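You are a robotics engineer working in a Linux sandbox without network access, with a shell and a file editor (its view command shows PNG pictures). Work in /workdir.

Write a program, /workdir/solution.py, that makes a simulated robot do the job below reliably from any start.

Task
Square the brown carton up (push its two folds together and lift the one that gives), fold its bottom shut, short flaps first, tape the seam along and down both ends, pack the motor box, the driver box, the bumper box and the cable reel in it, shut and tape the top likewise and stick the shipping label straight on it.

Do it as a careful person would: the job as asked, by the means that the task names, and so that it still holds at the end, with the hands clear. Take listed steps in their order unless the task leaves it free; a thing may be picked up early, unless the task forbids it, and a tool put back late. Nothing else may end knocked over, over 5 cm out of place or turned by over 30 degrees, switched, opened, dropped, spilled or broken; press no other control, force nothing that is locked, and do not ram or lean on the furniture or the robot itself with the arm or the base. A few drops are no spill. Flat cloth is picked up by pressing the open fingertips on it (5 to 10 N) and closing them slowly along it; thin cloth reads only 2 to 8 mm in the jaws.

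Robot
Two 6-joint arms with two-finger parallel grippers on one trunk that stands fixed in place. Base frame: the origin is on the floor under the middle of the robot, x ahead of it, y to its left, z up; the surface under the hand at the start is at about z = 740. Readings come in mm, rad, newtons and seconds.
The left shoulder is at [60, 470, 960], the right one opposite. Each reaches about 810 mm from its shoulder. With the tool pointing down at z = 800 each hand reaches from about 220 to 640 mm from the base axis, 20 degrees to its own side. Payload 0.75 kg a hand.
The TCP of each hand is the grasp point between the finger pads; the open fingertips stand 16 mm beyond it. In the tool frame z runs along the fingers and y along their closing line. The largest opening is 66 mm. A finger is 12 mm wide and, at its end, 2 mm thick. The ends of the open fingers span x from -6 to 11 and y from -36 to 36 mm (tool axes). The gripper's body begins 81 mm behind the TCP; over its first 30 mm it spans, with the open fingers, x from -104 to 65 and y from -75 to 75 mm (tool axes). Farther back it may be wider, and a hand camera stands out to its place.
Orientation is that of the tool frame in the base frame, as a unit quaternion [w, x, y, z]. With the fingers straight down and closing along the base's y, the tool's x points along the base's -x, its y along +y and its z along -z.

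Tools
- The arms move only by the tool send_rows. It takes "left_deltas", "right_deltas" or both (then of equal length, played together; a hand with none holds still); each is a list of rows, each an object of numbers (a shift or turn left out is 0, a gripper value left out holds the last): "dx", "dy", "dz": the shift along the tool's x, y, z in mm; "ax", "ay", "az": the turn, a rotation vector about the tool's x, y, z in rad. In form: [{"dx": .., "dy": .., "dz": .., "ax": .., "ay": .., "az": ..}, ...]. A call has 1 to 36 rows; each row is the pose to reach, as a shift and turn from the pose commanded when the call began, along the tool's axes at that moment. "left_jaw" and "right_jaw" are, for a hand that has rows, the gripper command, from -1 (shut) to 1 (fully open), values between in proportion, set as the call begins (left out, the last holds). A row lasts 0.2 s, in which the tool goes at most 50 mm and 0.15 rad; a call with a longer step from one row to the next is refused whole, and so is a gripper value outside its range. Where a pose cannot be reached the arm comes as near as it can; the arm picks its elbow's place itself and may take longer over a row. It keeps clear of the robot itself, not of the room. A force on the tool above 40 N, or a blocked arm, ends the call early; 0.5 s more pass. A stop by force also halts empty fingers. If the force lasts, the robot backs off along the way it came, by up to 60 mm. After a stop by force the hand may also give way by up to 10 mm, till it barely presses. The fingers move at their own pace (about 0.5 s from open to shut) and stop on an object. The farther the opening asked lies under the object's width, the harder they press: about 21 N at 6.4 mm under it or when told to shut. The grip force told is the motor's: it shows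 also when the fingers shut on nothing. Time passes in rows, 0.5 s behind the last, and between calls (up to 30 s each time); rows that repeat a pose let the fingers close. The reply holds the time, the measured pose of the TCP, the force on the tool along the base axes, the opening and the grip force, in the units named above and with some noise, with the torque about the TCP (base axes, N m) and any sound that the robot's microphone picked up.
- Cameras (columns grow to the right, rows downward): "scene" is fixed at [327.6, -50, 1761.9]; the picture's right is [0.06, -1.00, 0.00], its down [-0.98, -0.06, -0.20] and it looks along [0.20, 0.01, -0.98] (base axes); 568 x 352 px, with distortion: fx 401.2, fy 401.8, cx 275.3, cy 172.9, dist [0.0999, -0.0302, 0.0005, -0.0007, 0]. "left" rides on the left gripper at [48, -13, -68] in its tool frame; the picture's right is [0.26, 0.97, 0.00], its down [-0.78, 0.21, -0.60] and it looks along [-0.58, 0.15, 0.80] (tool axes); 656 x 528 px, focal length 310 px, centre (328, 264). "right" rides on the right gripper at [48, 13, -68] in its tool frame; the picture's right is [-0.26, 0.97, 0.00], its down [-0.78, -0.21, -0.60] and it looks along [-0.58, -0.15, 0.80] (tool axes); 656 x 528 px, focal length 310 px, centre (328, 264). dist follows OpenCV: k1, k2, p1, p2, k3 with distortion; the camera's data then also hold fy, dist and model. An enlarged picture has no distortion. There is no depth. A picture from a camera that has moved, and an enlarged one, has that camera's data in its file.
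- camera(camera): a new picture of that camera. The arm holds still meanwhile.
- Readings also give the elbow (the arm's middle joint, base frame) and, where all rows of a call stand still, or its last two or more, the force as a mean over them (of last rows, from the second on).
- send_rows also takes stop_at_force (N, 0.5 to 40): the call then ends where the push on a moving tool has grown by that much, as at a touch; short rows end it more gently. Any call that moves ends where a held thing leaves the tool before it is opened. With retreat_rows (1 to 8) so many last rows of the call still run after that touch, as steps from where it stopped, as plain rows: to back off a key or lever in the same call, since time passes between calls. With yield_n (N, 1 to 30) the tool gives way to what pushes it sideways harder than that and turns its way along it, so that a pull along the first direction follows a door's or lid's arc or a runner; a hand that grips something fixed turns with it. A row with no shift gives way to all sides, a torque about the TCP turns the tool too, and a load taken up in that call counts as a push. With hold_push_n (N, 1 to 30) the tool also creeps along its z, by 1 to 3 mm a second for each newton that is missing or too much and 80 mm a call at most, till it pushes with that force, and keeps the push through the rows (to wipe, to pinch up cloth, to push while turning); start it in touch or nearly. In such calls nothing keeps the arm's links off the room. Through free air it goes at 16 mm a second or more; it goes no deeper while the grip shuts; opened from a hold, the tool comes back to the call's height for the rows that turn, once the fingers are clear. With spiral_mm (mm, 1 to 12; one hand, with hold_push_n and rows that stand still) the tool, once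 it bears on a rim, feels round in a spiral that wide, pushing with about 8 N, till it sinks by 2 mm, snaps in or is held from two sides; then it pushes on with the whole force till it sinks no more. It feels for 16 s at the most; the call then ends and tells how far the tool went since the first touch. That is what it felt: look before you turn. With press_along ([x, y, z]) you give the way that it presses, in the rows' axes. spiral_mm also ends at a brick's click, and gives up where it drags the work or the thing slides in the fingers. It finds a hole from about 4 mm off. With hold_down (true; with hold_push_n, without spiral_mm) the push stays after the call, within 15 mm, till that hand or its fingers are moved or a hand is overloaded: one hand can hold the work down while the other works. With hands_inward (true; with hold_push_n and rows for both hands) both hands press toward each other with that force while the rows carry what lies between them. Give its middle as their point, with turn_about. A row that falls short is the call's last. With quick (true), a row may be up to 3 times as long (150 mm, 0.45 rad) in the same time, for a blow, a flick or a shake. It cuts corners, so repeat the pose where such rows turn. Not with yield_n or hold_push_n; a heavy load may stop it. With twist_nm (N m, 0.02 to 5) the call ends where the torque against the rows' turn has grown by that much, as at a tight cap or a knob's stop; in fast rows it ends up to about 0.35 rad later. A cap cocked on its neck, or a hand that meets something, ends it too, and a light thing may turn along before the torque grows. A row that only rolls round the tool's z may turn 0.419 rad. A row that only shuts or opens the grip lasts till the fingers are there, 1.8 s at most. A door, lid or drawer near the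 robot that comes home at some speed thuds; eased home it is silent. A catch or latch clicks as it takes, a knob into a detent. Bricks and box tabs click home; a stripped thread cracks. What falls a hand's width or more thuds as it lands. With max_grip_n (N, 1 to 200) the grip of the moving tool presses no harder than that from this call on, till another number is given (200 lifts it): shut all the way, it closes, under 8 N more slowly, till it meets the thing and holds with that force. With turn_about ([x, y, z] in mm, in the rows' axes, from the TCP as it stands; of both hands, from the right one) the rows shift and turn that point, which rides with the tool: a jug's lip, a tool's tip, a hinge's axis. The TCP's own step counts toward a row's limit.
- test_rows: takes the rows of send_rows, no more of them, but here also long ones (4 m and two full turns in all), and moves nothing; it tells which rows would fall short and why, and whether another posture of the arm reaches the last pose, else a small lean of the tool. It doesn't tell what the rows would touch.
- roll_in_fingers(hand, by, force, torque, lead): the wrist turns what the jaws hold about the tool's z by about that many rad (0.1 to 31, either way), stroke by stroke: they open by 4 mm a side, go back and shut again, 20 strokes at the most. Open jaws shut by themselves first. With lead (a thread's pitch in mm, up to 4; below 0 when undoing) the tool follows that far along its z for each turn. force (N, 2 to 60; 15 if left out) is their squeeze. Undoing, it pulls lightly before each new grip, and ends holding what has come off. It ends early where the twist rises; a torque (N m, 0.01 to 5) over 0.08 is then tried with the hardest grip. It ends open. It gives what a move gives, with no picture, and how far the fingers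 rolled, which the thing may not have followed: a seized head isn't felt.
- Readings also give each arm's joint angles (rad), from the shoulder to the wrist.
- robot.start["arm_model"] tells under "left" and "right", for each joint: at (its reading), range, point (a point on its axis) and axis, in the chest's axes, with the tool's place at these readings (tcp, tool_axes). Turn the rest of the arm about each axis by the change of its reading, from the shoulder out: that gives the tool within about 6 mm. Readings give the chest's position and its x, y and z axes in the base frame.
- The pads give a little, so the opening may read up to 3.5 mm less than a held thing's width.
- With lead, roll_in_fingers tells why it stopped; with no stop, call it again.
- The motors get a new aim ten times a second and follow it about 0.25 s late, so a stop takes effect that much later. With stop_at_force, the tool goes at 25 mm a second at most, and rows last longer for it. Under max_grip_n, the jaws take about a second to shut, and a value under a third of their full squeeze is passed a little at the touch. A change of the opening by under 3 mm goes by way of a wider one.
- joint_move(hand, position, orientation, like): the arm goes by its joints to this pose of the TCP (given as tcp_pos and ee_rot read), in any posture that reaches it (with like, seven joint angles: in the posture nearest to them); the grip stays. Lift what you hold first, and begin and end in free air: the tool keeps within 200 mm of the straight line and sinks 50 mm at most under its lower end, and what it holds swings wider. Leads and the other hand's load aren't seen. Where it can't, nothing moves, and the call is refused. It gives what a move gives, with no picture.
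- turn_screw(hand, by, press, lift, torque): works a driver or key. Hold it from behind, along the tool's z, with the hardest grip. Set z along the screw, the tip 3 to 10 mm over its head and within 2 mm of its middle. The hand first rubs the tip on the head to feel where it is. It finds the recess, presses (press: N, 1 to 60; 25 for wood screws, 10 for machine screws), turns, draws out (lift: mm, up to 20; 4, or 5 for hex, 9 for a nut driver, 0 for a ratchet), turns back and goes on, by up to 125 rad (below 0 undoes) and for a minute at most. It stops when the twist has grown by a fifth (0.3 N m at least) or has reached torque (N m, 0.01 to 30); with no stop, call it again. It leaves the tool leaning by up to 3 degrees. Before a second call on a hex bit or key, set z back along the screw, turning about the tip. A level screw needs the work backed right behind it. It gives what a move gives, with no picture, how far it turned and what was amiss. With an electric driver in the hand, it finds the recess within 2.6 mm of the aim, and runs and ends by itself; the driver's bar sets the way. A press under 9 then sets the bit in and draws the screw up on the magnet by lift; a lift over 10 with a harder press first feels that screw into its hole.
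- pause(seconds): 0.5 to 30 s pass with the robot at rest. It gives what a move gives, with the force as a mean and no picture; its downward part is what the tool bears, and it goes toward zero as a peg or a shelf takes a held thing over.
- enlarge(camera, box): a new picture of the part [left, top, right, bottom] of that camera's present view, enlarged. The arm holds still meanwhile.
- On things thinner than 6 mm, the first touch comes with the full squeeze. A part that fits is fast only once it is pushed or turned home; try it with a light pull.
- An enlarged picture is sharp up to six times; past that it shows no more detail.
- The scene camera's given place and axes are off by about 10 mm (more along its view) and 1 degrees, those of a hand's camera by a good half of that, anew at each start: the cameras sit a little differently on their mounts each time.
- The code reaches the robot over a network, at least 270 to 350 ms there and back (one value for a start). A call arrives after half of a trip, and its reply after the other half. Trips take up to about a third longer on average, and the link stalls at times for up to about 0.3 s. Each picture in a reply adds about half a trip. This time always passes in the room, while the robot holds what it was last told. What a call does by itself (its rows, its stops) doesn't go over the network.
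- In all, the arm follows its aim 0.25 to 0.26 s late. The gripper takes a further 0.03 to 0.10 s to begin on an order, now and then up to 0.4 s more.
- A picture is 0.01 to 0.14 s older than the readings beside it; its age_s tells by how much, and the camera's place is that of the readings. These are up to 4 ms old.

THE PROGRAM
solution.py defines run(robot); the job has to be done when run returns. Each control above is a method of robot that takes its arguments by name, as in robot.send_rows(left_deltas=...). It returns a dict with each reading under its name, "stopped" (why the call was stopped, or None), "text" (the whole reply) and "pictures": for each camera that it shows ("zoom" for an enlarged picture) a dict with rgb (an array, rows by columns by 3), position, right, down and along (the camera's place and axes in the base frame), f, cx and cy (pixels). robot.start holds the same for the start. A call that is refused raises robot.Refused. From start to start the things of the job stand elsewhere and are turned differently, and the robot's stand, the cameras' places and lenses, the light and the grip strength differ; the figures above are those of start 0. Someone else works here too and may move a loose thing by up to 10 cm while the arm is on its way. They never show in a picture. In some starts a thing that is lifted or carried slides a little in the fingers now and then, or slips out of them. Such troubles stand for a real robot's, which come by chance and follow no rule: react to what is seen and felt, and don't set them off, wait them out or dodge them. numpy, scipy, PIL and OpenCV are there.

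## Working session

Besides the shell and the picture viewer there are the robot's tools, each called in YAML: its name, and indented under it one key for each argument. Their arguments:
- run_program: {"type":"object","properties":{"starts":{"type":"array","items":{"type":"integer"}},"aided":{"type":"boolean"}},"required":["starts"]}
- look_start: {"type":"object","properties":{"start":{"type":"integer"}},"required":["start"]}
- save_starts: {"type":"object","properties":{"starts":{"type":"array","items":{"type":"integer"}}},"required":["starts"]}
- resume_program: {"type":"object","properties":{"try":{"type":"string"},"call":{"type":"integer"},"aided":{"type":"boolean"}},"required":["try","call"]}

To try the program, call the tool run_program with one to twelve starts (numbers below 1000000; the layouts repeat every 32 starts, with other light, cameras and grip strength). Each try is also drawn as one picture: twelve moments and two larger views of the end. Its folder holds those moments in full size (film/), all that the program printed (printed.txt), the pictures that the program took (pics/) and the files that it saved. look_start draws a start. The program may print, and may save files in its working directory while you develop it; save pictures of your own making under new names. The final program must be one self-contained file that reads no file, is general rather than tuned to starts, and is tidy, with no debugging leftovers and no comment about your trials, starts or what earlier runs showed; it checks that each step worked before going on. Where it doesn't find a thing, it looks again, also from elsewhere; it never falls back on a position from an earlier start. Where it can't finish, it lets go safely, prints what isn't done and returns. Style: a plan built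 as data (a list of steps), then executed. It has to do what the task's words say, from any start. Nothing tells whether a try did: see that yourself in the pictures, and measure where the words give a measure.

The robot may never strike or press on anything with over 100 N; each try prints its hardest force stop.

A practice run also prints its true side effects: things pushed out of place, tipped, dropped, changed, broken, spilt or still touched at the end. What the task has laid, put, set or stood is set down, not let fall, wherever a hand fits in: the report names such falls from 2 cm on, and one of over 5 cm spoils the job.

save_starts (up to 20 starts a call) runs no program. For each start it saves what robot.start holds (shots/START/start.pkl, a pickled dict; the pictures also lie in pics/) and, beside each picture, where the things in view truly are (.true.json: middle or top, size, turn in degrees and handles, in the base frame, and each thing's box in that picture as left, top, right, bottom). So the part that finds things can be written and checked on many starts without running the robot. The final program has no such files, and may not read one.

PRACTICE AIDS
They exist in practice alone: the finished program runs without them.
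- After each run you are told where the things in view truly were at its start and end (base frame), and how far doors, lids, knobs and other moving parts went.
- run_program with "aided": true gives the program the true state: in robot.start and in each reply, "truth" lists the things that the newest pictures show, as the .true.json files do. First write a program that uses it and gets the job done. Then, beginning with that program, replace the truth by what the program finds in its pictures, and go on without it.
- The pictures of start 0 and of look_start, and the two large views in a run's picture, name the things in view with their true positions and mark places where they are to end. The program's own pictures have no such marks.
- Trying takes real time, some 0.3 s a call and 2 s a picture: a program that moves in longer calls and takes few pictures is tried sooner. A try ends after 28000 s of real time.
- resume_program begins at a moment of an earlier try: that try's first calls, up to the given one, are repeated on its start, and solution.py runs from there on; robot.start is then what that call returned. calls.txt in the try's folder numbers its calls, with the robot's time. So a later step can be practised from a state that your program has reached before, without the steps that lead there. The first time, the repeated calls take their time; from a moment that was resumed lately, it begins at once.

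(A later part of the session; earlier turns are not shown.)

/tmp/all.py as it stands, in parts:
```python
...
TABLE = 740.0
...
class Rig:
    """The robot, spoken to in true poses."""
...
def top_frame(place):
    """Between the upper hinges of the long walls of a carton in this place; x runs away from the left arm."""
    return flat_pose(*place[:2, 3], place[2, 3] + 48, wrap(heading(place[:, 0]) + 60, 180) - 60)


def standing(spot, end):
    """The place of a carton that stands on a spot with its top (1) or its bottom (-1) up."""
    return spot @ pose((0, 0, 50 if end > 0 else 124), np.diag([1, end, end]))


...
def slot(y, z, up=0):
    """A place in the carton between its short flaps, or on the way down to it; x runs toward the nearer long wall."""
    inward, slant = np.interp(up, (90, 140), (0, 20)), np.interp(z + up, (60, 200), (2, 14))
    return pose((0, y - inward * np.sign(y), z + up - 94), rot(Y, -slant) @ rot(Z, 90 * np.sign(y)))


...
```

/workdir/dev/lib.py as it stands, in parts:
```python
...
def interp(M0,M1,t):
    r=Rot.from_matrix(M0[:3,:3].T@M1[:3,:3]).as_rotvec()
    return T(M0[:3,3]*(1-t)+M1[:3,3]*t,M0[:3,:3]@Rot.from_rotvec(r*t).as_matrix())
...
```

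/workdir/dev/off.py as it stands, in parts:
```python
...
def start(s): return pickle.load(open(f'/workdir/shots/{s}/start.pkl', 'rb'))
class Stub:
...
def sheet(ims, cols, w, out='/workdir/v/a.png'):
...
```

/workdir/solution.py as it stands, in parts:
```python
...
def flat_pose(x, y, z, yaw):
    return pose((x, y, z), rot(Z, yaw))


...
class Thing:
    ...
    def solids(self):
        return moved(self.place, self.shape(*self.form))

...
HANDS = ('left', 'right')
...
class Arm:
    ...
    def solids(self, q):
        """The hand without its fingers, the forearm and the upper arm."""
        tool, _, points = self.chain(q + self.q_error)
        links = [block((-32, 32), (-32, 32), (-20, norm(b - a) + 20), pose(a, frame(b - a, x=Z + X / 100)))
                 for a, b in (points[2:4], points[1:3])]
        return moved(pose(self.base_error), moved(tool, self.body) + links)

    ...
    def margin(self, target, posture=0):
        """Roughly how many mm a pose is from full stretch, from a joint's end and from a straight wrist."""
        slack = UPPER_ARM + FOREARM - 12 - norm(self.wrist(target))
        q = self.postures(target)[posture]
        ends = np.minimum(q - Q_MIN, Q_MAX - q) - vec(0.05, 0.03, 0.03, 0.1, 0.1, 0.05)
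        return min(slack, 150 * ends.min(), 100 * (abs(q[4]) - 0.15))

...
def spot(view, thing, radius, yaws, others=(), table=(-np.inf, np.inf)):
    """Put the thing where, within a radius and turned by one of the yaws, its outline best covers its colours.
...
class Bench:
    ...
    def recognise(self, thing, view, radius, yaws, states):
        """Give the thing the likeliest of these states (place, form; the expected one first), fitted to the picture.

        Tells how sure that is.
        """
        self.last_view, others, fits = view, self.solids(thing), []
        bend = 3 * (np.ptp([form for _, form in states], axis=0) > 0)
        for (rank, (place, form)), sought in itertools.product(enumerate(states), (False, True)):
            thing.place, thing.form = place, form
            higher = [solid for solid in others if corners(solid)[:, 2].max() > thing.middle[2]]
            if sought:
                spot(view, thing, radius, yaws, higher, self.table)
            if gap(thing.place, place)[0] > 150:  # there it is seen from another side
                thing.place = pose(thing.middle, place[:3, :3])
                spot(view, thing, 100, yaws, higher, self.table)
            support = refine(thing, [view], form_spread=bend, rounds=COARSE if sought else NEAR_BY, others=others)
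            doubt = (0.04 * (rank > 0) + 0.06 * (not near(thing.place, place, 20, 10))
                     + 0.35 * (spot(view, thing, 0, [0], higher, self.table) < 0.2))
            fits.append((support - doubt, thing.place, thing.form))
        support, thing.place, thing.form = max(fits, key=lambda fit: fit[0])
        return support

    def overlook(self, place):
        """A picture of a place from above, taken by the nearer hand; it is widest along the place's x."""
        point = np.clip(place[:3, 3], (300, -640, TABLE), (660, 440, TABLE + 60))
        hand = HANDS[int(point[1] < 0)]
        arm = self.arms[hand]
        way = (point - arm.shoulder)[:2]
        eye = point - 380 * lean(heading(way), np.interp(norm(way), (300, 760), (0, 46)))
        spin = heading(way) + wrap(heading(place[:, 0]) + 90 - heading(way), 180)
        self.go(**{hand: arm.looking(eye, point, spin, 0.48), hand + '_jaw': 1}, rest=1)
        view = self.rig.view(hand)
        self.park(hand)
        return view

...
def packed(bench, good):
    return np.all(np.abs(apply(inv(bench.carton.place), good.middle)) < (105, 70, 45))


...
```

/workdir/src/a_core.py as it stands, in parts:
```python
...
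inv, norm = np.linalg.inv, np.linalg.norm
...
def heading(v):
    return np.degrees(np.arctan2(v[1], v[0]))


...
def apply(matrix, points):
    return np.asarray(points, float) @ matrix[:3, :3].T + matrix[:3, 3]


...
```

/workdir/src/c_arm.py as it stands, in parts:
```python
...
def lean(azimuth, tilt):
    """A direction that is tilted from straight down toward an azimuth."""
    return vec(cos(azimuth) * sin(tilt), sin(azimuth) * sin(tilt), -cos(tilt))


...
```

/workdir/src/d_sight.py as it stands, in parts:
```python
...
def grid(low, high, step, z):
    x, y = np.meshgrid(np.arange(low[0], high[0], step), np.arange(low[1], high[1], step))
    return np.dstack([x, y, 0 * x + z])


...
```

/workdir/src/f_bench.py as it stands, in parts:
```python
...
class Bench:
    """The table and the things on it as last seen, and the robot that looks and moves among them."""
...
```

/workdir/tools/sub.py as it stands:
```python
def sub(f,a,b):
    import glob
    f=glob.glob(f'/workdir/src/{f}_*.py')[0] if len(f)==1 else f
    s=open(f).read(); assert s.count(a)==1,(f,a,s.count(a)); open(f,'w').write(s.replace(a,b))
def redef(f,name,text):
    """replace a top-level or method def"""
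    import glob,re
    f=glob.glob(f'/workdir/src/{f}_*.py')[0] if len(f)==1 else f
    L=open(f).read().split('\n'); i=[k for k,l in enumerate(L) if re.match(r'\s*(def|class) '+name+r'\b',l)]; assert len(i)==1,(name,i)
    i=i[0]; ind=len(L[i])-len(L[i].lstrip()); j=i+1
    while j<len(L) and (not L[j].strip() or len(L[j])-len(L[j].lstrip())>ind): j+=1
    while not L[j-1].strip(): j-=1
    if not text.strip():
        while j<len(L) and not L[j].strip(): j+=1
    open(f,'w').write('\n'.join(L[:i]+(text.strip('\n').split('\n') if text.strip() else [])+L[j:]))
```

View /workdir/v/a.png

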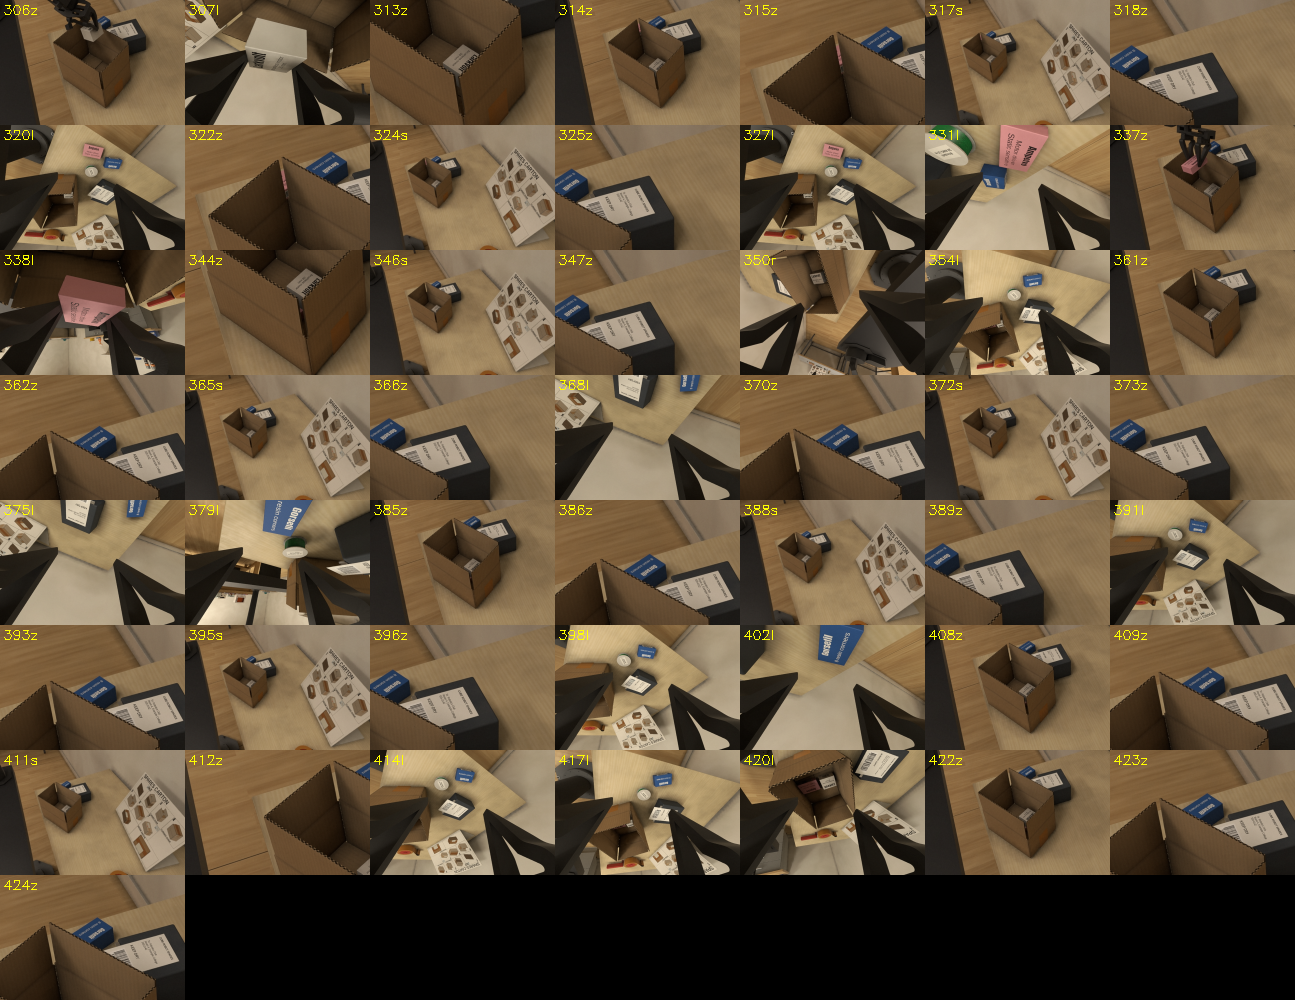

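```bash
cd /workdir && cat > /tmp/u.py <<'E'
exec(open('/workdir/dev/off.py').read())
L={}
for f in sorted(glob.glob('runs/08*_start*/marks.pkl')):
    M=pickle.load(open(f,'rb'))
    if 1 in M: L[int(f.split('start')[1].split('/')[0])%32]=pickle.loads(M[1])['bench']['spots']
b=Bench(Rig(Stub(start(0))))
for k,s in sorted(L.items()):
    top=top_frame(standing(s['pack'],1)); o=f"{k} {np.int32(s['pack'][:2,3])} {heading(top[:,0]):.0f} shut {norm((s['shut'][:3,3]-b.arms['left'].shoulder)[:2]):.0f}"
    for y,z in ((40,19),(-33,11)):
        P=top@slot(y,z); point=np.clip(P[:3,3],(300,-640,TABLE),(660,440,TABLE+60))
        for h,arm in b.arms.items():
            way=(point-arm.shoulder)[:2]; eye=point-380*lean(heading(way),np.interp(norm(way),(300,760),(0,46)))
            pts=apply(inv(top)@P,grid((-25,-22),(26,23),5,z).reshape(-1,3)); e=apply(inv(top),eye); x=pts+(e-pts)*((76-pts[:,2:])/(e[2]-pts[:,2:]))
            o+=f" {h[0]}{norm(way):.0f}:{np.mean((abs(x[:,0])<108)&(abs(x[:,1])<74)):.1f}"
    print(o,end=' | ')
E
python3 /tmp/u.py
```

```text
0 [444  46] -56 shut 697 l579:1.0 r681:0.8 l568:1.0 r612:0.0 | 1 [408  22] -60 shut 699 l574:1.0 r639:1.0 l564:1.0 r573:0.0 | 2 [354  22] -84 shut 733 l555:1.0 r598:1.0 l522:1.0 r554:0.5 | 3 [402  16] -62 shut 696 l576:1.0 r630:1.0 l564:1.0 r565:0.0 | 4 [444  46] -56 shut 704 l579:1.0 r681:0.8 l568:1.0 r612:0.0 | 5 [384  -8] -64 shut 707 l584:1.0 r600:1.0 l574:1.0 r536:0.0 | 6 [354 -32] -72 shut 711 l592:1.0 r560:1.0 l576:1.0 r502:0.5 | 7 [408  28] -60 shut 692 l570:1.0 r644:1.0 l559:1.0 r578:0.0 | 8 [408  16] -60 shut 696 l579:1.0 r634:1.0 l569:1.0 r568:0.0 | 9 [402  10] -62 shut 699 l581:1.0 r625:1.0 l569:1.0 r560:0.0 | 10 [414  22] -60 shut 699 l578:1.0 r643:1.0 l567:1.0 r576:0.0 | 11 [408  28] -60 shut 701 l570:1.0 r644:1.0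 l559:1.0 r578:0.0 | 12 [414  28] -60 shut 701 l574:1.0 r648:1.0 l562:1.0 r581:0.0 | 13 [444  46] -56 shut 699 l579:1.0 r681:0.8 l568:1.0 r612:0.0 | 14 [402  10] -62 shut 704 l581:1.0 r625:1.0 l569:1.0 r560:0.0 | 15 [384  -8] -66 shut 699 l586:1.0 r599:1.0 l573:1.0 r536:0.0 | 16 [414  34] -58 shut 696 l568:1.0 r653:1.0 l559:1.0 r586:0.0 | 17 [426  34] -58 shut 704 l576:1.0 r660:1.0 l566:1.0 r592:0.0 | 18 [396  10] -62 shut 695 l577:1.0 r622:1.0 l566:1.0 r557:0.0 | 19 [414  28] -58 shut 701 l572:1.0 r648:1.0 l563:1.0 r581:0.0 | 20 [420  28] -58 shut 699 l576:1.0 r652:1.0 l567:1.0 r584:0.0 | 21 [408  22] -60 shut 706 l574:1.0 r639:1.0 l564:1.0 r573:0.0 | 22 [420  34] -58 shut 696 l572:1.0 r657:1.0 l562:1.0 r589:0.0 | 23 [414  22] -60 shut 697 l578:1.0 r643:1.0 l567:1.0 r576:0.0 | 24 [402  10] -62 shut 701 l581:1.0 r625:1.0 l569:1.0 r560:0.0 | 25 [402  16] -62 shut 696 l576:1.0 r630:1.0 l564:1.0 r565:0.0 | 26 [408  22] -62 shut 706 l575:1.0 r639:1.0 l563:1.0 r573:0.0 | 27 [402  16] -62 shut 696 l576:1.0 r630:1.0 l564:1.0 r565:0.0 | 28 [402  16] -62 shut 701 l576:1.0 r630:1.0 l564:1.0 r565:0.0 | 29 [414  28] -58 shut 696 l572:1.0 r648:1.0 l563:1.0 r581:0.0 | 30 [354  28] -84 shut 699 l551:1.0 r603:1.0 l516:1.0 r559:0.5 | 31 [378  -8] -66 shut 711 l582:1.0 r595:1.0 l570:1.0 r533:0.1 | 
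```

```bash
cd /workdir && python3 - <<'E'
exec(open('tools/sub.py').read())
sub('f','''"""A picture of a place from above, taken by the nearer hand; it is widest along the place's x."""''','''"""A picture of a place from above, widest along the place's x. The left hand sees best into the carton being packed."""''')
sub('f',"hand = HANDS[int(point[1] < 0)]","hand = HANDS[int(point[1] < -85)]")
sub('f','''        self.last_view, others, fits = view, self.solids(thing), []
''','''        self.last_view, others, fits = view, self.solids(thing), []
        taken = [other.middle for other in self.things if other is not thing and not other.astray]
''')
sub('f','''                     + 0.35 * (spot(view, thing, 0, [0], higher, self.table) < 0.2))
''','''                     + 0.35 * (spot(view, thing, 0, [0], higher, self.table) < 0.2)
                     + 0.35 * any(norm(thing.middle - middle) < 20 for middle in taken))
''')
E
cat > /tmp/u.py <<'E'
exec(open('/workdir/dev/off.py').read())
b=Bench(Rig(Stub(start(0)))); R={}
b.park=lambda *a:None; b.rig.view=lambda c:None
for x in (300,380,460,560,660):
    o=''
    for y in (-640,-560,-420,-200,-86,-84,0,40,280,440):
        m=[]; b.go=lambda **k:m.extend(b.arms[h].margin(p) for h,p in k.items() if h in HANDS)
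        for yaw in range(0,180,15): b.overlook(flat_pose(x,y,760,yaw))
        o+=f'{min(m):6.0f}'
    print(x,o)
E
python3 /tmp/u.py; awk 'length>130 {print FILENAME":"FNR": "length}' src/[a-y]_*.py; cat src/[a-y]_*.py > solution.py && mkdir -p dev/bak/src095 && cp src/*.py dev/bak/src095/ && python3 tools/smoke.py 091_start1044
cat > tools/proof.py <<'E'
# proof.py RUN start... : per try, the bottom tape from both ends, the contents, the top tape from both ends, the label
exec(open('/workdir/dev/off.py').read())
ims=[]; w=250
for s in sys.argv[2:]:
    F=[(int(os.path.basename(f).split('_')[0]),os.path.basename(f)[:-4].split('_')[1],f) for f in sorted(glob.glob(f'runs/{sys.argv[1]}_start{s}/pics/*.png'))]
    pairs=[i for i in range(len(F)-1) if F[i][1]=='left' and F[i+1][1]=='right' and F[i+1][0]-F[i][0]<=2]
    top=pairs[-1]; bot=[i for i in pairs if F[top][0]-F[i][0]>140][-1]
    last_left=[i for i in range(bot+2,top) if F[i][1]=='left' and i not in pairs][-1]
    z=[i for i in range(len(F)) if F[i][1]=='zoom']
    inside=last_left if F[last_left-1][1]=='zoom' and F[last_left-2][1]=='scene' else [i for i in z if i>last_left][0]
    lab=[i for i in z if i>top][3]
    for i in (bot,bot+1,inside,top,top+1,lab):
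        im=np.array(Image.open(F[i][2]).convert('RGB'))
        if F[i][1]!='zoom': im=im[0:300,108:548]
        im=cv2.resize(im,(w,int(w*.68)),interpolation=cv2.INTER_AREA); cv2.putText(im,f'{s}:{F[i][0]}',(3,14),0,.45,(255,255,0),1); ims.append(im)
sheet(ims,6,w,os.environ.get('O','/workdir/v/a.png'))
E
```

```text
300     49    52    53    61    85    71    94    97    50    53
380     61    55    53    75    98    56    79    89    63    53
460     80    73    71    94    81    47    68    78    82    71
560     90    98    98    77    63    33    44    53    90    98
660     61    70    72    54    42    32    29    34    65    73
Done.
```

run_program:
  starts: [1142,1122,1125,1128,1130,1144,1145,1146,1147,1149,1150,1151]

```text
start 1142: the program ran to its end; ended at 1074 s after 412 calls; force stops 0; side effects: none; picture: runs/095_start1142/film.png
truly, at the start (base frame, mm): brown carton middle [438.0, -57.0, 742.0], turned -64.0 degrees; motor box middle [330.0, 149.0, 759.0], turned 17.0 degrees; brown carton inside top [400.0, -75.0, 818.0], turned -64.0 degrees; driver box middle [380.0, 348.0, 751.0], turned 107.0 degrees; bumper box middle [464.0, 144.0, 756.0], turned -104.0 degrees; cable reel middle [489.0, 270.0, 757.0], turned 36.0 degrees; shipping label middle [646.0, 190.0, 815.0], turned -67.0 degrees; brown carton left bottom flap middle [348.0, -60.0, 748.0], turned to 0.0 degrees (shut 90.0, open 0.0); brown carton front bottom flap middle [360.0, -94.0, 742.0], turned to 0.0 degrees (shut 90.0, open 0.0); brown carton left wall middle [423.0, -25.0, 748.0], turned to 2.0 degrees (shut 90.0, open 0.0); brown carton back bottom flap middle [425.0, -229.0, 751.0], turned to 0.0 degrees (shut 90.0, open 0.0); brown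 carton left top flap middle [497.0, 11.0, 748.0], turned to 0.0 degrees (shut 90.0, open 0.0); brown carton back wall middle [503.0, -192.0, 751.0], turned to 178.0 degrees (shut 90.0, open 0.0); brown carton front top flap middle [516.0, -19.0, 742.0], turned to 0.0 degrees (shut 90.0, open 0.0); brown carton back top flap middle [580.0, -155.0, 751.0], turned to 0.0 degrees (shut 90.0, open 0.0); label feeder middle [670.0, 200.0, 777.0], turned -67.0 degrees
truly, at the end (base frame, mm): brown carton middle [399.0, -169.0, 790.0], turned 139.0 degrees; shipping label middle [432.0, -132.0, 840.0], turned -131.0 degrees; red tape gun middle [518.0, -424.0, 769.0], turned 11.0 degrees
truly, parts that move: brown carton left bottom flap turns from 90 (shut) to 0 (open) degrees: 0 at the start, 0 to 152.1 on the way, 89.7 at the end; brown carton front bottom flap turns from 90 (shut) to 0 (open) degrees: 0 at the start, -0.1 to 90.4 on the way, 90 at the end; brown carton left wall turns from 90 (shut) to 0 (open) degrees: 2 at the start, 2 to 115 on the way, 87.5 at the end; brown carton back bottom flap turns from 90 (shut) to 0 (open) degrees: 0 at the start, -4.4 to 90.4 on the way, 90 at the end; brown carton left top flap turns from 90 (shut) to 0 (open) degrees: 0 at the start, -0.4 to 152.4 on the way, 89.9 at the end; brown carton back wall turns from 90 (shut) to 0 (open) degrees: 178 at the start, 45 to 178 on the way, 92.5 at the end; brown carton front top flap turns from 90 (shut) to 0 (open) degrees: 0 at the start, 0 to 90.4 on the way, 90.2 at the end; brown carton back top flap turns from 90 (shut) to 0 (open) degrees: 0 at the start, -1.2 to 90.3 on the way, 90.2 at the end
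Could not tape the top: a move was stopped: stopped in row 11 (right hand): the held thing left the tool; the commanded pose is now the measured one
Done.

start 1122: the program ran to its end; ended at 1101 s after 433 calls; force stops 0; side effects: none; picture: runs/095_start1122/film.png
truly, at the start (base frame, mm): brown carton middle [411.0, -223.0, 742.0], turned -61.0 degrees; motor box middle [413.0, 206.0, 759.0], turned -50.0 degrees; brown carton inside top [374.0, -244.0, 818.0], turned -61.0 degrees; driver box middle [300.0, 109.0, 751.0], turned -112.0 degrees; bumper box middle [439.0, 39.0, 756.0], turned 113.0 degrees; cable reel middle [584.0, 179.0, 757.0], turned -144.0 degrees; shipping label middle [548.0, 19.0, 815.0], turned -91.0 degrees; brown carton back wall middle [484.0, -354.0, 751.0], turned to 178.0 degrees (shut 90.0, open 0.0); brown carton back bottom flap middle [409.0, -396.0, 751.0], turned to 0.0 degrees (shut 90.0, open 0.0); brown carton left wall middle [393.0, -193.0, 748.0], turned to 2.0 degrees (shut 90.0, open 0.0); brown carton front bottom flap middle [335.0, -265.0, 742.0], turned to 0.0 degrees (shut 90.0, open 0.0); brown carton back top flap middle [559.0, -312.0, 751.0], turned to 0.0 degrees (shut 90.0, open 0.0); brown carton left bottom flap middle [322.0, -233.0, 748.0], turned to 0.0 degrees (shut 90.0, open 0.0); brown carton front top flap middle [486.0, -181.0, 742.0], turned to 0.0 degrees (shut 90.0, open 0.0); brown carton left top flap middle [465.0, -152.0, 748.0], turned to 0.0 degrees (shut 90.0, open 0.0); label feeder middle [574.0, 19.0, 777.0], turned -91.0 degrees
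truly, at the end (base frame, mm): brown carton middle [388.0, -211.0, 790.0], turned 140.0 degrees; shipping label middle [414.0, -172.0, 840.0], turned -130.0 degrees; red tape gun middle [528.0, -558.0, 769.0], turned -1.0 degrees
truly, parts that move: brown carton back wall turns from 90 (shut) to 0 (open) degrees: 178 at the start, 45 to 178 on the way, 92.5 at the end; brown carton back bottom flap turns from 90 (shut) to 0 (open) degrees: 0 at the start, -2.7 to 90.4 on the way, 90 at the end; brown carton left wall turns from 90 (shut) to 0 (open) degrees: 2 at the start, 2 to 135 on the way, 87.5 at the end; brown carton front bottom flap turns from 90 (shut) to 0 (open) degrees: 0 at the start, -0.1 to 90.4 on the way, 90 at the end; brown carton back top flap turns from 90 (shut) to 0 (open) degrees: 0 at the start, -1.4 to 90.3 on the way, 90.2 at the end; brown carton left bottom flap turns from 90 (shut) to 0 (open) degrees: 0 at the start, 0 to 147.5 on the way, 89.7 at the end; brown carton front top flap turns from 90 (shut) to 0 (open) degrees: 0 at the start, 0 to 90.3 on the way, 90.2 at the end; brown carton left top flap turns from 90 (shut) to 0 (open) degrees: 0 at the start, -1.8 to 151.3 on the way, 90.8 at the end
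Could not pack the cable reel: the fingers have missed the cable reel
Done.

start 1125: the program ran to its end; ended at 1028 s after 408 calls; force stops 0; side effects: none; picture: runs/095_start1125/film.png
truly, at the start (base frame, mm): brown carton middle [347.0, -153.0, 742.0], turned -76.0 degrees; motor box middle [419.0, 31.0, 759.0], turned -95.0 degrees; brown carton inside top [306.0, -163.0, 818.0], turned -76.0 degrees; driver box middle [330.0, 297.0, 751.0], turned -77.0 degrees; bumper box middle [384.0, 185.0, 756.0], turned 125.0 degrees; cable reel middle [288.0, 116.0, 757.0], turned 158.0 degrees; shipping label middle [542.0, 85.0, 815.0], turned -79.0 degrees; brown carton back wall middle [383.0, -298.0, 751.0], turned to 178.0 degrees (shut 90.0, open 0.0); brown carton left wall middle [339.0, -119.0, 748.0], turned to 2.0 degrees (shut 90.0, open 0.0); brown carton back top flap middle [467.0, -278.0, 751.0], turned to 0.0 degrees (shut 90.0, open 0.0); brown carton back bottom flap middle [300.0, -319.0, 751.0], turned to 0.0 degrees (shut 90.0, open 0.0); brown carton front top flap middle [431.0, -132.0, 742.0], turned to 0.0 degrees (shut 90.0, open 0.0); brown carton front bottom flap middle [264.0, -174.0, 742.0], turned to 0.0 degrees (shut 90.0, open 0.0); brown carton left top flap middle [419.0, -99.0, 748.0], turned to 0.0 degrees (shut 90.0, open 0.0); brown carton left bottom flap middle [259.0, -139.0, 748.0], turned to 0.0 degrees (shut 90.0, open 0.0); label feeder middle [568.0, 90.0, 777.0], turned -79.0 degrees
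truly, at the end (base frame, mm): brown carton middle [387.0, -190.0, 790.0], turned 135.0 degrees; shipping label middle [420.0, -153.0, 840.0], turned -135.0 degrees; red tape gun middle [434.0, -550.0, 769.0], turned -20.0 degrees
truly, parts that move: brown carton back wall turns from 90 (shut) to 0 (open) degrees: 178 at the start, 45 to 178 on the way, 92.6 at the end; brown carton left wall turns from 90 (shut) to 0 (open) degrees: 2 at the start, 2 to 135 on the way, 87.4 at the end; brown carton back top flap turns from 90 (shut) to 0 (open) degrees: 0 at the start, -1.3 to 90.4 on the way, 90.2 at the end; brown carton back bottom flap turns from 90 (shut) to 0 (open) degrees: 0 at the start, -2.7 to 90.4 on the way, 90 at the end; brown carton front top flap turns from 90 (shut) to 0 (open) degrees: 0 at the start, 0 to 90.4 on the way, 90.2 at the end; brown carton front bottom flap turns from 90 (shut) to 0 (open) degrees: 0 at the start, -0.1 to 90.4 on the way, 90 at the end; brown carton left top flap turns from 90 (shut) to 0 (open) degrees: 0 at the start, -0.4 to 150.8 on the way, 90.8 at the end; brown carton left bottom flap turns from 90 (shut) to 0 (open) degrees: 0 at the start, 0 to 152.6 on the way, 89.7 at the end
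Done.

start 1128: the program ran to its end; ended at 1050 s after 407 calls; force stops 0; side effects: none; picture: runs/095_start1128/film.png
truly, at the start (base frame, mm): motor box middle [452.0, 314.0, 759.0], turned 30.0 degrees; brown carton inside top [455.0, -96.0, 818.0], turned -122.0 degrees; driver box middle [400.0, 147.0, 751.0], turned -37.0 degrees; bumper box middle [491.0, 192.0, 756.0], turned 97.0 degrees; cable reel middle [627.0, 237.0, 757.0], turned 167.0 degrees; shipping label middle [572.0, 118.0, 815.0], turned -88.0 degrees; brown carton back bottom flap middle [338.0, -200.0, 751.0], turned to 0.0 degrees (shut 90.0, open 0.0); label feeder middle [598.0, 119.0, 777.0], turned -88.0 degrees; brown carton front bottom flap middle [418.0, -73.0, 742.0], turned to 0.0 degrees (shut 90.0, open 0.0); brown carton left bottom flap middle [440.0, -45.0, 748.0], turned to 0.0 degrees (shut 90.0, open 0.0); brown carton back wall middle [411.0, -246.0, 751.0], turned to 178.0 degrees (shut 90.0, open 0.0); brown carton left wall middle [509.0, -89.0, 748.0], turned to 2.0 degrees (shut 90.0, open 0.0); brown carton back top flap middle [484.0, -292.0, 751.0], turned to 0.0 degrees (shut 90.0, open 0.0); brown carton front top flap middle [564.0, -164.0, 742.0], turned to 0.0 degrees (shut 90.0, open 0.0); brown carton left top flap middle [579.0, -133.0, 748.0], turned to 0.0 degrees (shut 90.0, open 0.0)
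truly, at the end (base frame, mm): brown carton middle [402.0, -176.0, 790.0], turned 136.0 degrees; shipping label middle [434.0, -139.0, 840.0], turned -134.0 degrees
truly, parts that move: brown carton back bottom flap turns from 90 (shut) to 0 (open) degrees: 0 at the start, -4.5 to 90.3 on the way, 90 at the end; brown carton front bottom flap turns from 90 (shut) to 0 (open) degrees: 0 at the start, -0.1 to 90.3 on the way, 90 at the end; brown carton left bottom flap turns from 90 (shut) to 0 (open) degrees: 0 at the start, 0 to 151.8 on the way, 89.7 at the end; brown carton back wall turns from 90 (shut) to 0 (open) degrees: 178 at the start, 45 to 178 on the way, 92.6 at the end; brown carton left wall turns from 90 (shut) to 0 (open) degrees: 2 at the start, 2 to 135 on the way, 87.4 at the end; brown carton back top flap turns from 90 (shut) to 0 (open) degrees: 0 at the start, -0.5 to 90.4 on the way, 90.2 at the end; brown carton front top flap turns from 90 (shut) to 0 (open) degrees: 0 at the start, -1.4 to 90.4 on the way, 90.2 at the end; brown carton left top flap turns from 90 (shut) to 0 (open) degrees: 0 at the start, -0.7 to 151.3 on the way, 90.5 at the end
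Could not pack the cable reel: the cable reel is not where it should be
Done.

start 1130: the program ran to its end; ended at 1026 s after 405 calls; force stops 0; side effects: none; picture: runs/095_start1130/film.png
truly, at the start (base frame, mm): motor box middle [311.0, 81.0, 759.0], turned -171.0 degrees; brown carton inside top [428.0, -125.0, 818.0], turned -90.0 degrees; driver box middle [320.0, 238.0, 751.0], turned 98.0 degrees; bumper box middle [414.0, 36.0, 756.0], turned -30.0 degrees; cable reel middle [467.0, 207.0, 757.0], turned -19.0 degrees; shipping label middle [600.0, 100.0, 815.0], turned -90.0 degrees; brown carton back bottom flap middle [384.0, -275.0, 751.0], turned to 0.0 degrees (shut 90.0, open 0.0); brown carton front bottom flap middle [384.0, -125.0, 742.0], turned to 0.0 degrees (shut 90.0, open 0.0); brown carton left bottom flap middle [388.0, -90.0, 748.0], turned to 0.0 degrees (shut 90.0, open 0.0); brown carton back wall middle [470.0, -275.0, 751.0], turned to 178.0 degrees (shut 90.0, open 0.0); brown carton left wall middle [470.0, -90.0, 748.0], turned to 2.0 degrees (shut 90.0, open 0.0); brown carton back top flap middle [556.0, -275.0, 751.0], turned to 0.0 degrees (shut 90.0, open 0.0); brown carton front top flap middle [556.0, -125.0, 742.0], turned to 0.0 degrees (shut 90.0, open 0.0); brown carton left top flap middle [552.0, -90.0, 748.0], turned to 0.0 degrees (shut 90.0, open 0.0); label feeder middle [626.0, 100.0, 777.0], turned -90.0 degrees; red tape gun middle [504.0, -513.0, 769.0], turned 5.0 degrees
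truly, at the end (base frame, mm): brown carton middle [402.0, -172.0, 790.0], turned 135.0 degrees; shipping label middle [435.0, -135.0, 840.0], turned -136.0 degrees; red tape gun middle [505.0, -512.0, 769.0], turned 5.0 degrees
truly, parts that move: brown carton back bottom flap turns from 90 (shut) to 0 (open) degrees: 0 at the start, -4.3 to 90.3 on the way, 90 at the end; brown carton front bottom flap turns from 90 (shut) to 0 (open) degrees: 0 at the start, -0.1 to 90.4 on the way, 90 at the end; brown carton left bottom flap turns from 90 (shut) to 0 (open) degrees: 0 at the start, 0 to 153.6 on the way, 89.7 at the end; brown carton back wall turns from 90 (shut) to 0 (open) degrees: 178 at the start, 45 to 178 on the way, 92.5 at the end; brown carton left wall turns from 90 (shut) to 0 (open) degrees: 2 at the start, 2 to 135 on the way, 87.5 at the end; brown carton back top flap turns from 90 (shut) to 0 (open) degrees: 0 at the start, -1.6 to 90.3 on the way, 90.2 at the end; brown carton front top flap turns from 90 (shut) to 0 (open) degrees: 0 at the start, -0.1 to 90.3 on the way, 90.3 at the end; brown carton left top flap turns from 90 (shut) to 0 (open) degrees: 0 at the start, -0.1 to 150.9 on the way, 90 at the end
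Done.

start 1144: the program ran to its end; ended at 1062 s after 421 calls; force stops 0; side effects: none; picture: runs/095_start1144/film.png
truly, at the start (base frame, mm): brown carton middle [470.0, -175.0, 742.0], turned -90.0 degrees; motor box middle [575.0, 163.0, 759.0], turned -173.0 degrees; brown carton inside top [428.0, -175.0, 818.0], turned -90.0 degrees; driver box middle [362.0, 61.0, 751.0], turned 76.0 degrees; bumper box middle [448.0, 79.0, 756.0], turned -112.0 degrees; cable reel middle [461.0, 174.0, 757.0], turned -75.0 degrees; shipping label middle [600.0, 50.0, 815.0], turned -90.0 degrees; brown carton left bottom flap middle [388.0, -140.0, 748.0], turned to 0.0 degrees (shut 90.0, open 0.0); brown carton front bottom flap middle [384.0, -175.0, 742.0], turned to 0.0 degrees (shut 90.0, open 0.0); brown carton left wall middle [470.0, -140.0, 748.0], turned to 2.0 degrees (shut 90.0, open 0.0); brown carton back bottom flap middle [384.0, -325.0, 751.0], turned to 0.0 degrees (shut 90.0, open 0.0); brown carton back wall middle [470.0, -325.0, 751.0], turned to 178.0 degrees (shut 90.0, open 0.0); brown carton left top flap middle [552.0, -140.0, 748.0], turned to 0.0 degrees (shut 90.0, open 0.0); brown carton front top flap middle [556.0, -175.0, 742.0], turned to 0.0 degrees (shut 90.0, open 0.0); brown carton back top flap middle [556.0, -325.0, 751.0], turned to 0.0 degrees (shut 90.0, open 0.0); label feeder middle [626.0, 50.0, 777.0], turned -90.0 degrees
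truly, at the end (base frame, mm): brown carton middle [399.0, -170.0, 790.0], turned 130.0 degrees; shipping label middle [439.0, -136.0, 840.0], turned -139.0 degrees; red tape gun middle [502.0, -562.0, 769.0], turned 6.0 degrees
truly, parts that move: brown carton left bottom flap turns from 90 (shut) to 0 (open) degrees: 0 at the start, 0 to 153.1 on the way, 89.7 at the end; brown carton front bottom flap turns from 90 (shut) to 0 (open) degrees: 0 at the start, -0.1 to 90.4 on the way, 90 at the end; brown carton left wall turns from 90 (shut) to 0 (open) degrees: 2 at the start, 2 to 135 on the way, 88 at the end; brown carton back bottom flap turns from 90 (shut) to 0 (open) degrees: 0 at the start, -3.8 to 90.4 on the way, 90 at the end; brown carton back wall turns from 90 (shut) to 0 (open) degrees: 178 at the start, 45 to 178 on the way, 92 at the end; brown carton left top flap turns from 90 (shut) to 0 (open) degrees: 0 at the start, -0.8 to 153.2 on the way, 92.3 at the end; brown carton front top flap turns from 90 (shut) to 0 (open) degrees: 0 at the start, -1.4 to 90.4 on the way, 90.3 at the end; brown carton back top flap turns from 90 (shut) to 0 (open) degrees: 0 at the start, -1 to 90.4 on the way, 90.2 at the end
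Done.

start 1145: the program ran to its end; ended at 1002 s after 402 calls; force stops 0; side effects: none; picture: runs/095_start1145/film.png
truly, at the start (base frame, mm): brown carton middle [420.0, -69.0, 742.0], turned -80.0 degrees; motor box middle [340.0, 265.0, 759.0], turned -125.0 degrees; brown carton inside top [378.0, -76.0, 818.0], turned -80.0 degrees; driver box middle [461.0, 223.0, 751.0], turned 178.0 degrees; bumper box middle [315.0, 155.0, 756.0], turned -128.0 degrees; cable reel middle [454.0, 126.0, 757.0], turned 24.0 degrees; shipping label middle [572.0, 126.0, 815.0], turned -88.0 degrees; brown carton left bottom flap middle [333.0, -48.0, 748.0], turned to 0.0 degrees (shut 90.0, open 0.0); brown carton front bottom flap middle [335.0, -83.0, 742.0], turned to 0.0 degrees (shut 90.0, open 0.0); brown carton left wall middle [414.0, -34.0, 748.0], turned to 2.0 degrees (shut 90.0, open 0.0); brown carton back bottom flap middle [360.0, -231.0, 751.0], turned to 0.0 degrees (shut 90.0, open 0.0); brown carton back wall middle [445.0, -217.0, 751.0], turned to 178.0 degrees (shut 90.0, open 0.0); brown carton left top flap middle [495.0, -20.0, 748.0], turned to 0.0 degrees (shut 90.0, open 0.0); brown carton front top flap middle [505.0, -54.0, 742.0], turned to 0.0 degrees (shut 90.0, open 0.0); label feeder middle [598.0, 127.0, 777.0], turned -88.0 degrees; brown carton back top flap middle [530.0, -202.0, 751.0], turned to 0.0 degrees (shut 90.0, open 0.0)
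truly, at the end (base frame, mm): brown carton middle [390.0, -176.0, 790.0], turned 137.0 degrees; shipping label middle [422.0, -139.0, 840.0], turned -133.0 degrees; red tape gun middle [485.0, -504.0, 769.0], turned 28.0 degrees
truly, parts that move: brown carton left bottom flap turns from 90 (shut) to 0 (open) degrees: 0 at the start, 0 to 150.9 on the way, 89.7 at the end; brown carton front bottom flap turns from 90 (shut) to 0 (open) degrees: 0 at the start, -0.1 to 90.4 on the way, 90 at the end; brown carton left wall turns from 90 (shut) to 0 (open) degrees: 2 at the start, 2 to 135 on the way, 87.4 at the end; brown carton back bottom flap turns from 90 (shut) to 0 (open) degrees: 0 at the start, -3.9 to 90.4 on the way, 90 at the end; brown carton back wall turns from 90 (shut) to 0 (open) degrees: 178 at the start, 45 to 178 on the way, 92.6 at the end; brown carton left top flap turns from 90 (shut) to 0 (open) degrees: 0 at the start, -1.3 to 149.8 on the way, 90.3 at the end; brown carton front top flap turns from 90 (shut) to 0 (open) degrees: 0 at the start, -0.8 to 90.3 on the way, 90.2 at the end; brown carton back top flap turns from 90 (shut) to 0 (open) degrees: 0 at the start, -2.4 to 90.4 on the way, 90.2 at the end
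Done.

start 1146: the program ran to its end; ended at 1028 s after 410 calls; force stops 0; side effects: none; picture: runs/095_start1146/film.png
truly, at the start (base frame, mm): brown carton middle [470.0, -75.0, 742.0], turned -90.0 degrees; motor box middle [344.0, 121.0, 759.0], turned 34.0 degrees; brown carton inside top [428.0, -75.0, 818.0], turned -90.0 degrees; driver box middle [546.0, 274.0, 751.0], turned -87.0 degrees; bumper box middle [496.0, 115.0, 756.0], turned -67.0 degrees; cable reel middle [364.0, 305.0, 757.0], turned 94.0 degrees; shipping label middle [600.0, 150.0, 815.0], turned -90.0 degrees; brown carton front bottom flap middle [384.0, -75.0, 742.0], turned to 0.0 degrees (shut 90.0, open 0.0); brown carton left bottom flap middle [388.0, -40.0, 748.0], turned to 0.0 degrees (shut 90.0, open 0.0); brown carton back bottom flap middle [384.0, -225.0, 751.0], turned to 0.0 degrees (shut 90.0, open 0.0); label feeder middle [626.0, 150.0, 777.0], turned -90.0 degrees; brown carton left wall middle [470.0, -40.0, 748.0], turned to 2.0 degrees (shut 90.0, open 0.0); brown carton back wall middle [470.0, -225.0, 751.0], turned to 178.0 degrees (shut 90.0, open 0.0); brown carton left top flap middle [552.0, -40.0, 748.0], turned to 0.0 degrees (shut 90.0, open 0.0); brown carton front top flap middle [556.0, -75.0, 742.0], turned to 0.0 degrees (shut 90.0, open 0.0); brown carton back top flap middle [556.0, -225.0, 751.0], turned to 0.0 degrees (shut 90.0, open 0.0)
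truly, at the end (base frame, mm): brown carton middle [399.0, -193.0, 790.0], turned 140.0 degrees; shipping label middle [431.0, -153.0, 840.0], turned -130.0 degrees; red tape gun middle [504.0, -466.0, 769.0], turned 5.0 degrees
truly, parts that move: brown carton front bottom flap turns from 90 (shut) to 0 (open) degrees: 0 at the start, -0.1 to 90.4 on the way, 90 at the end; brown carton left bottom flap turns from 90 (shut) to 0 (open) degrees: 0 at the start, 0 to 155.4 on the way, 89.7 at the end; brown carton back bottom flap turns from 90 (shut) to 0 (open) degrees: 0 at the start, -3.3 to 90.4 on the way, 90 at the end; brown carton left wall turns from 90 (shut) to 0 (open) degrees: 2 at the start, 2 to 135 on the way, 87.4 at the end; brown carton back wall turns from 90 (shut) to 0 (open) degrees: 178 at the start, 45 to 178 on the way, 92.6 at the end; brown carton left top flap turns from 90 (shut) to 0 (open) degrees: 0 at the start, -1.6 to 154.3 on the way, 93.1 at the end; brown carton front top flap turns from 90 (shut) to 0 (open) degrees: 0 at the start, -0.3 to 90.4 on the way, 90.3 at the end; brown carton back top flap turns from 90 (shut) to 0 (open) degrees: 0 at the start, -0.8 to 90.4 on the way, 90.2 at the end
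Done.

start 1147: the program ran to its end; ended at 973 s after 392 calls; force stops 0; side effects: none; picture: runs/095_start1147/film.png
truly, at the start (base frame, mm): motor box middle [409.0, 134.0, 759.0], turned 89.0 degrees; brown carton inside top [432.0, -75.0, 818.0], turned -138.0 degrees; driver box middle [314.0, 160.0, 751.0], turned 47.0 degrees; bumper box middle [431.0, 352.0, 756.0], turned -178.0 degrees; cable reel middle [438.0, 270.0, 757.0], turned -98.0 degrees; shipping label middle [540.0, 183.0, 815.0], turned -76.0 degrees; brown carton back bottom flap middle [290.0, -142.0, 751.0], turned to 0.0 degrees (shut 90.0, open 0.0); brown carton front bottom flap middle [402.0, -42.0, 742.0], turned to 0.0 degrees (shut 90.0, open 0.0); brown carton left bottom flap middle [431.0, -22.0, 748.0], turned to 0.0 degrees (shut 90.0, open 0.0); brown carton back wall middle [348.0, -206.0, 751.0], turned to 178.0 degrees (shut 90.0, open 0.0); brown carton left wall middle [486.0, -83.0, 748.0], turned to 2.0 degrees (shut 90.0, open 0.0); label feeder middle [565.0, 189.0, 777.0], turned -76.0 degrees; brown carton back top flap middle [405.0, -271.0, 751.0], turned to 0.0 degrees (shut 90.0, open 0.0); brown carton front top flap middle [517.0, -171.0, 742.0], turned to 0.0 degrees (shut 90.0, open 0.0); brown carton left top flap middle [541.0, -145.0, 748.0], turned to 0.0 degrees (shut 90.0, open 0.0); red tape gun middle [453.0, -442.0, 769.0], turned 19.0 degrees
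truly, at the end (base frame, mm): brown carton middle [393.0, -177.0, 790.0], turned 136.0 degrees; shipping label middle [425.0, -138.0, 840.0], turned -134.0 degrees; red tape gun middle [448.0, -443.0, 769.0], turned 19.0 degrees
truly, parts that move: brown carton back bottom flap turns from 90 (shut) to 0 (open) degrees: 0 at the start, -2 to 90.4 on the way, 90 at the end; brown carton front bottom flap turns from 90 (shut) to 0 (open) degrees: 0 at the start, -0.1 to 90.3 on the way, 90 at the end; brown carton left bottom flap turns from 90 (shut) to 0 (open) degrees: 0 at the start, 0 to 152.2 on the way, 89.7 at the end; brown carton back wall turns from 90 (shut) to 0 (open) degrees: 178 at the start, 45 to 178 on the way, 92.6 at the end; brown carton left wall turns from 90 (shut) to 0 (open) degrees: 2 at the start, 2 to 135 on the way, 87.4 at the end; brown carton back top flap turns from 90 (shut) to 0 (open) degrees: 0 at the start, -2.1 to 90.4 on the way, 90.2 at the end; brown carton front top flap turns from 90 (shut) to 0 (open) degrees: 0 at the start, -0.7 to 90.4 on the way, 90.3 at the end; brown carton left top flap turns from 90 (shut) to 0 (open) degrees: 0 at the start, -1.4 to 153.5 on the way, 92.7 at the end
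Done.

start 1149: the program ran to its end; ended at 1003 s after 398 calls; force stops 0; side effects: none; picture: runs/095_start1149/film.png
truly, at the start (base frame, mm): brown carton middle [483.0, -10.0, 742.0], turned -94.0 degrees; motor box middle [337.0, 227.0, 759.0], turned 97.0 degrees; brown carton inside top [441.0, -6.0, 818.0], turned -94.0 degrees; driver box middle [491.0, 183.0, 751.0], turned -126.0 degrees; bumper box middle [366.0, 334.0, 756.0], turned -94.0 degrees; cable reel middle [494.0, 327.0, 757.0], turned 54.0 degrees; shipping label middle [598.0, 235.0, 815.0], turned -94.0 degrees; brown carton front bottom flap middle [396.0, -3.0, 742.0], turned to 0.0 degrees (shut 90.0, open 0.0); brown carton left bottom flap middle [403.0, 32.0, 748.0], turned to 0.0 degrees (shut 90.0, open 0.0); brown carton back bottom flap middle [385.0, -152.0, 751.0], turned to 0.0 degrees (shut 90.0, open 0.0); brown carton left wall middle [485.0, 25.0, 748.0], turned to 2.0 degrees (shut 90.0, open 0.0); brown carton back wall middle [471.0, -159.0, 751.0], turned to 178.0 degrees (shut 90.0, open 0.0); brown carton left top flap middle [567.0, 19.0, 748.0], turned to 0.0 degrees (shut 90.0, open 0.0); brown carton front top flap middle [569.0, -16.0, 742.0], turned to 0.0 degrees (shut 90.0, open 0.0); brown carton back top flap middle [557.0, -166.0, 751.0], turned to 0.0 degrees (shut 90.0, open 0.0); label feeder middle [624.0, 234.0, 777.0], turned -94.0 degrees
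truly, at the end (base frame, mm): brown carton middle [393.0, -170.0, 790.0], turned 139.0 degrees; shipping label middle [425.0, -134.0, 840.0], turned -131.0 degrees; red tape gun middle [500.0, -455.0, 769.0], turned 6.0 degrees
truly, parts that move: brown carton front bottom flap turns from 90 (shut) to 0 (open) degrees: 0 at the start, -0.1 to 90.3 on the way, 90 at the end; brown carton left bottom flap turns from 90 (shut) to 0 (open) degrees: 0 at the start, 0 to 154.1 on the way, 89.7 at the end; brown carton back bottom flap turns from 90 (shut) to 0 (open) degrees: 0 at the start, -4.9 to 90.3 on the way, 90 at the end; brown carton left wall turns from 90 (shut) to 0 (open) degrees: 2 at the start, 2 to 135 on the way, 89.3 at the end; brown carton back wall turns from 90 (shut) to 0 (open) degrees: 178 at the start, 45 to 178 on the way, 90.7 at the end; brown carton left top flap turns from 90 (shut) to 0 (open) degrees: 0 at the start, -0.9 to 152.4 on the way, 91.9 at the end; brown carton front top flap turns from 90 (shut) to 0 (open) degrees: 0 at the start, -1.7 to 90.4 on the way, 90.3 at the end; brown carton back top flap turns from 90 (shut) to 0 (open) degrees: 0 at the start, -1.5 to 90.4 on the way, 90.2 at the end
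Done.

start 1150: the program ran to its end; ended at 1120 s after 443 calls; force stops 0; side effects: none; picture: runs/095_start1150/film.png
truly, at the start (base frame, mm): brown carton middle [439.0, -220.0, 742.0], turned -115.0 degrees; motor box middle [332.0, 109.0, 759.0], turned 68.0 degrees; brown carton inside top [401.0, -203.0, 818.0], turned -115.0 degrees; driver box middle [399.0, 235.0, 751.0], turned -21.0 degrees; bumper box middle [520.0, -25.0, 756.0], turned 12.0 degrees; cable reel middle [398.0, -20.0, 757.0], turned -132.0 degrees; shipping label middle [534.0, 116.0, 815.0], turned -76.0 degrees; brown carton back top flap middle [454.0, -393.0, 751.0], turned to 0.0 degrees (shut 90.0, open 0.0); brown carton back wall middle [376.0, -356.0, 751.0], turned to 178.0 degrees (shut 90.0, open 0.0); brown carton front top flap middle [517.0, -257.0, 742.0], turned to 0.0 degrees (shut 90.0, open 0.0); brown carton left top flap middle [528.0, -223.0, 748.0], turned to 0.0 degrees (shut 90.0, open 0.0); brown carton left wall middle [454.0, -189.0, 748.0], turned to 2.0 degrees (shut 90.0, open 0.0); brown carton back bottom flap middle [297.0, -320.0, 751.0], turned to 0.0 degrees (shut 90.0, open 0.0); brown carton front bottom flap middle [360.0, -184.0, 742.0], turned to 0.0 degrees (shut 90.0, open 0.0); brown carton left bottom flap middle [379.0, -154.0, 748.0], turned to 0.0 degrees (shut 90.0, open 0.0); label feeder middle [559.0, 122.0, 777.0], turned -76.0 degrees
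truly, at the end (base frame, mm): brown carton middle [389.0, -173.0, 790.0], turned 134.0 degrees; shipping label middle [426.0, -136.0, 840.0], turned -136.0 degrees; red tape gun middle [513.0, -568.0, 769.0], turned 3.0 degrees
truly, parts that move: brown carton back top flap turns from 90 (shut) to 0 (open) degrees: 0 at the start, -1.5 to 90.4 on the way, 90.3 at the end; brown carton back wall turns from 90 (shut) to 0 (open) degrees: 178 at the start, 45 to 178 on the way, 91.1 at the end; brown carton front top flap turns from 90 (shut) to 0 (open) degrees: 0 at the start, -1 to 90.4 on the way, 90.3 at the end; brown carton left top flap turns from 90 (shut) to 0 (open) degrees: 0 at the start, 0 to 148.5 on the way, 90.2 at the end; brown carton left wall turns from 90 (shut) to 0 (open) degrees: 2 at the start, 2 to 135 on the way, 88.9 at the end; brown carton back bottom flap turns from 90 (shut) to 0 (open) degrees: 0 at the start, -3.2 to 90.4 on the way, 90 at the end; brown carton front bottom flap turns from 90 (shut) to 0 (open) degrees: 0 at the start, -0.1 to 90.4 on the way, 90 at the end; brown carton left bottom flap turns from 90 (shut) to 0 (open) degrees: 0 at the start, 0 to 151.8 on the way, 89.7 at the end
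Could not pack the motor box: a move was stopped: stopped in row 1 (left hand): the held thing left the tool; the commanded pose is now the measured one
Done.

start 1151: the program ran to its end; ended at 1041 s after 403 calls; force stops 0; side effects: none; picture: runs/095_start1151/film.png
truly, at the start (base frame, mm): motor box middle [325.0, 112.0, 759.0], turned -70.0 degrees; brown carton inside top [439.0, -161.0, 818.0], turned -91.0 degrees; driver box middle [402.0, 216.0, 751.0], turned 63.0 degrees; bumper box middle [454.0, 41.0, 756.0], turned 111.0 degrees; cable reel middle [529.0, 166.0, 757.0], turned -28.0 degrees; shipping label middle [550.0, 50.0, 815.0], turned -90.0 degrees; brown carton front bottom flap middle [395.0, -160.0, 742.0], turned to 0.0 degrees (shut 90.0, open 0.0); brown carton left bottom flap middle [400.0, -125.0, 748.0], turned to 0.0 degrees (shut 90.0, open 0.0); brown carton back bottom flap middle [392.0, -310.0, 751.0], turned to 0.0 degrees (shut 90.0, open 0.0); brown carton left wall middle [482.0, -127.0, 748.0], turned to 2.0 degrees (shut 90.0, open 0.0); brown carton back wall middle [478.0, -312.0, 751.0], turned to 178.0 degrees (shut 90.0, open 0.0); label feeder middle [576.0, 50.0, 777.0], turned -90.0 degrees; brown carton left top flap middle [564.0, -128.0, 748.0], turned to 0.0 degrees (shut 90.0, open 0.0); brown carton front top flap middle [568.0, -164.0, 742.0], turned to 0.0 degrees (shut 90.0, open 0.0); brown carton back top flap middle [564.0, -314.0, 751.0], turned to 0.0 degrees (shut 90.0, open 0.0); leaflet middle [769.0, -270.0, 873.0], turned -90.0 degrees
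truly, at the end (base frame, mm): brown carton middle [396.0, -190.0, 790.0], turned 138.0 degrees; shipping label middle [426.0, -153.0, 840.0], turned -133.0 degrees; red tape gun middle [456.0, -564.0, 769.0], turned 6.0 degrees
truly, parts that move: brown carton front bottom flap turns from 90 (shut) to 0 (open) degrees: 0 at the start, -0.1 to 90.3 on the way, 90 at the end; brown carton left bottom flap turns from 90 (shut) to 0 (open) degrees: 0 at the start, 0 to 151.9 on the way, 89.7 at the end; brown carton back bottom flap turns from 90 (shut) to 0 (open) degrees: 0 at the start, -3.4 to 90.3 on the way, 90 at the end; brown carton left wall turns from 90 (shut) to 0 (open) degrees: 2 at the start, 2 to 135 on the way, 87.4 at the end; brown carton back wall turns from 90 (shut) to 0 (open) degrees: 178 at the start, 45 to 178 on the way, 92.6 at the end; brown carton left top flap turns from 90 (shut) to 0 (open) degrees: 0 at the start, -0.8 to 151.6 on the way, 91.3 at the end; brown carton front top flap turns from 90 (shut) to 0 (open) degrees: 0 at the start, 0 to 90.4 on the way, 90.3 at the end; brown carton back top flap turns from 90 (shut) to 0 (open) degrees: 0 at the start, -1 to 90.4 on the way, 90.2 at the end
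Done.
```

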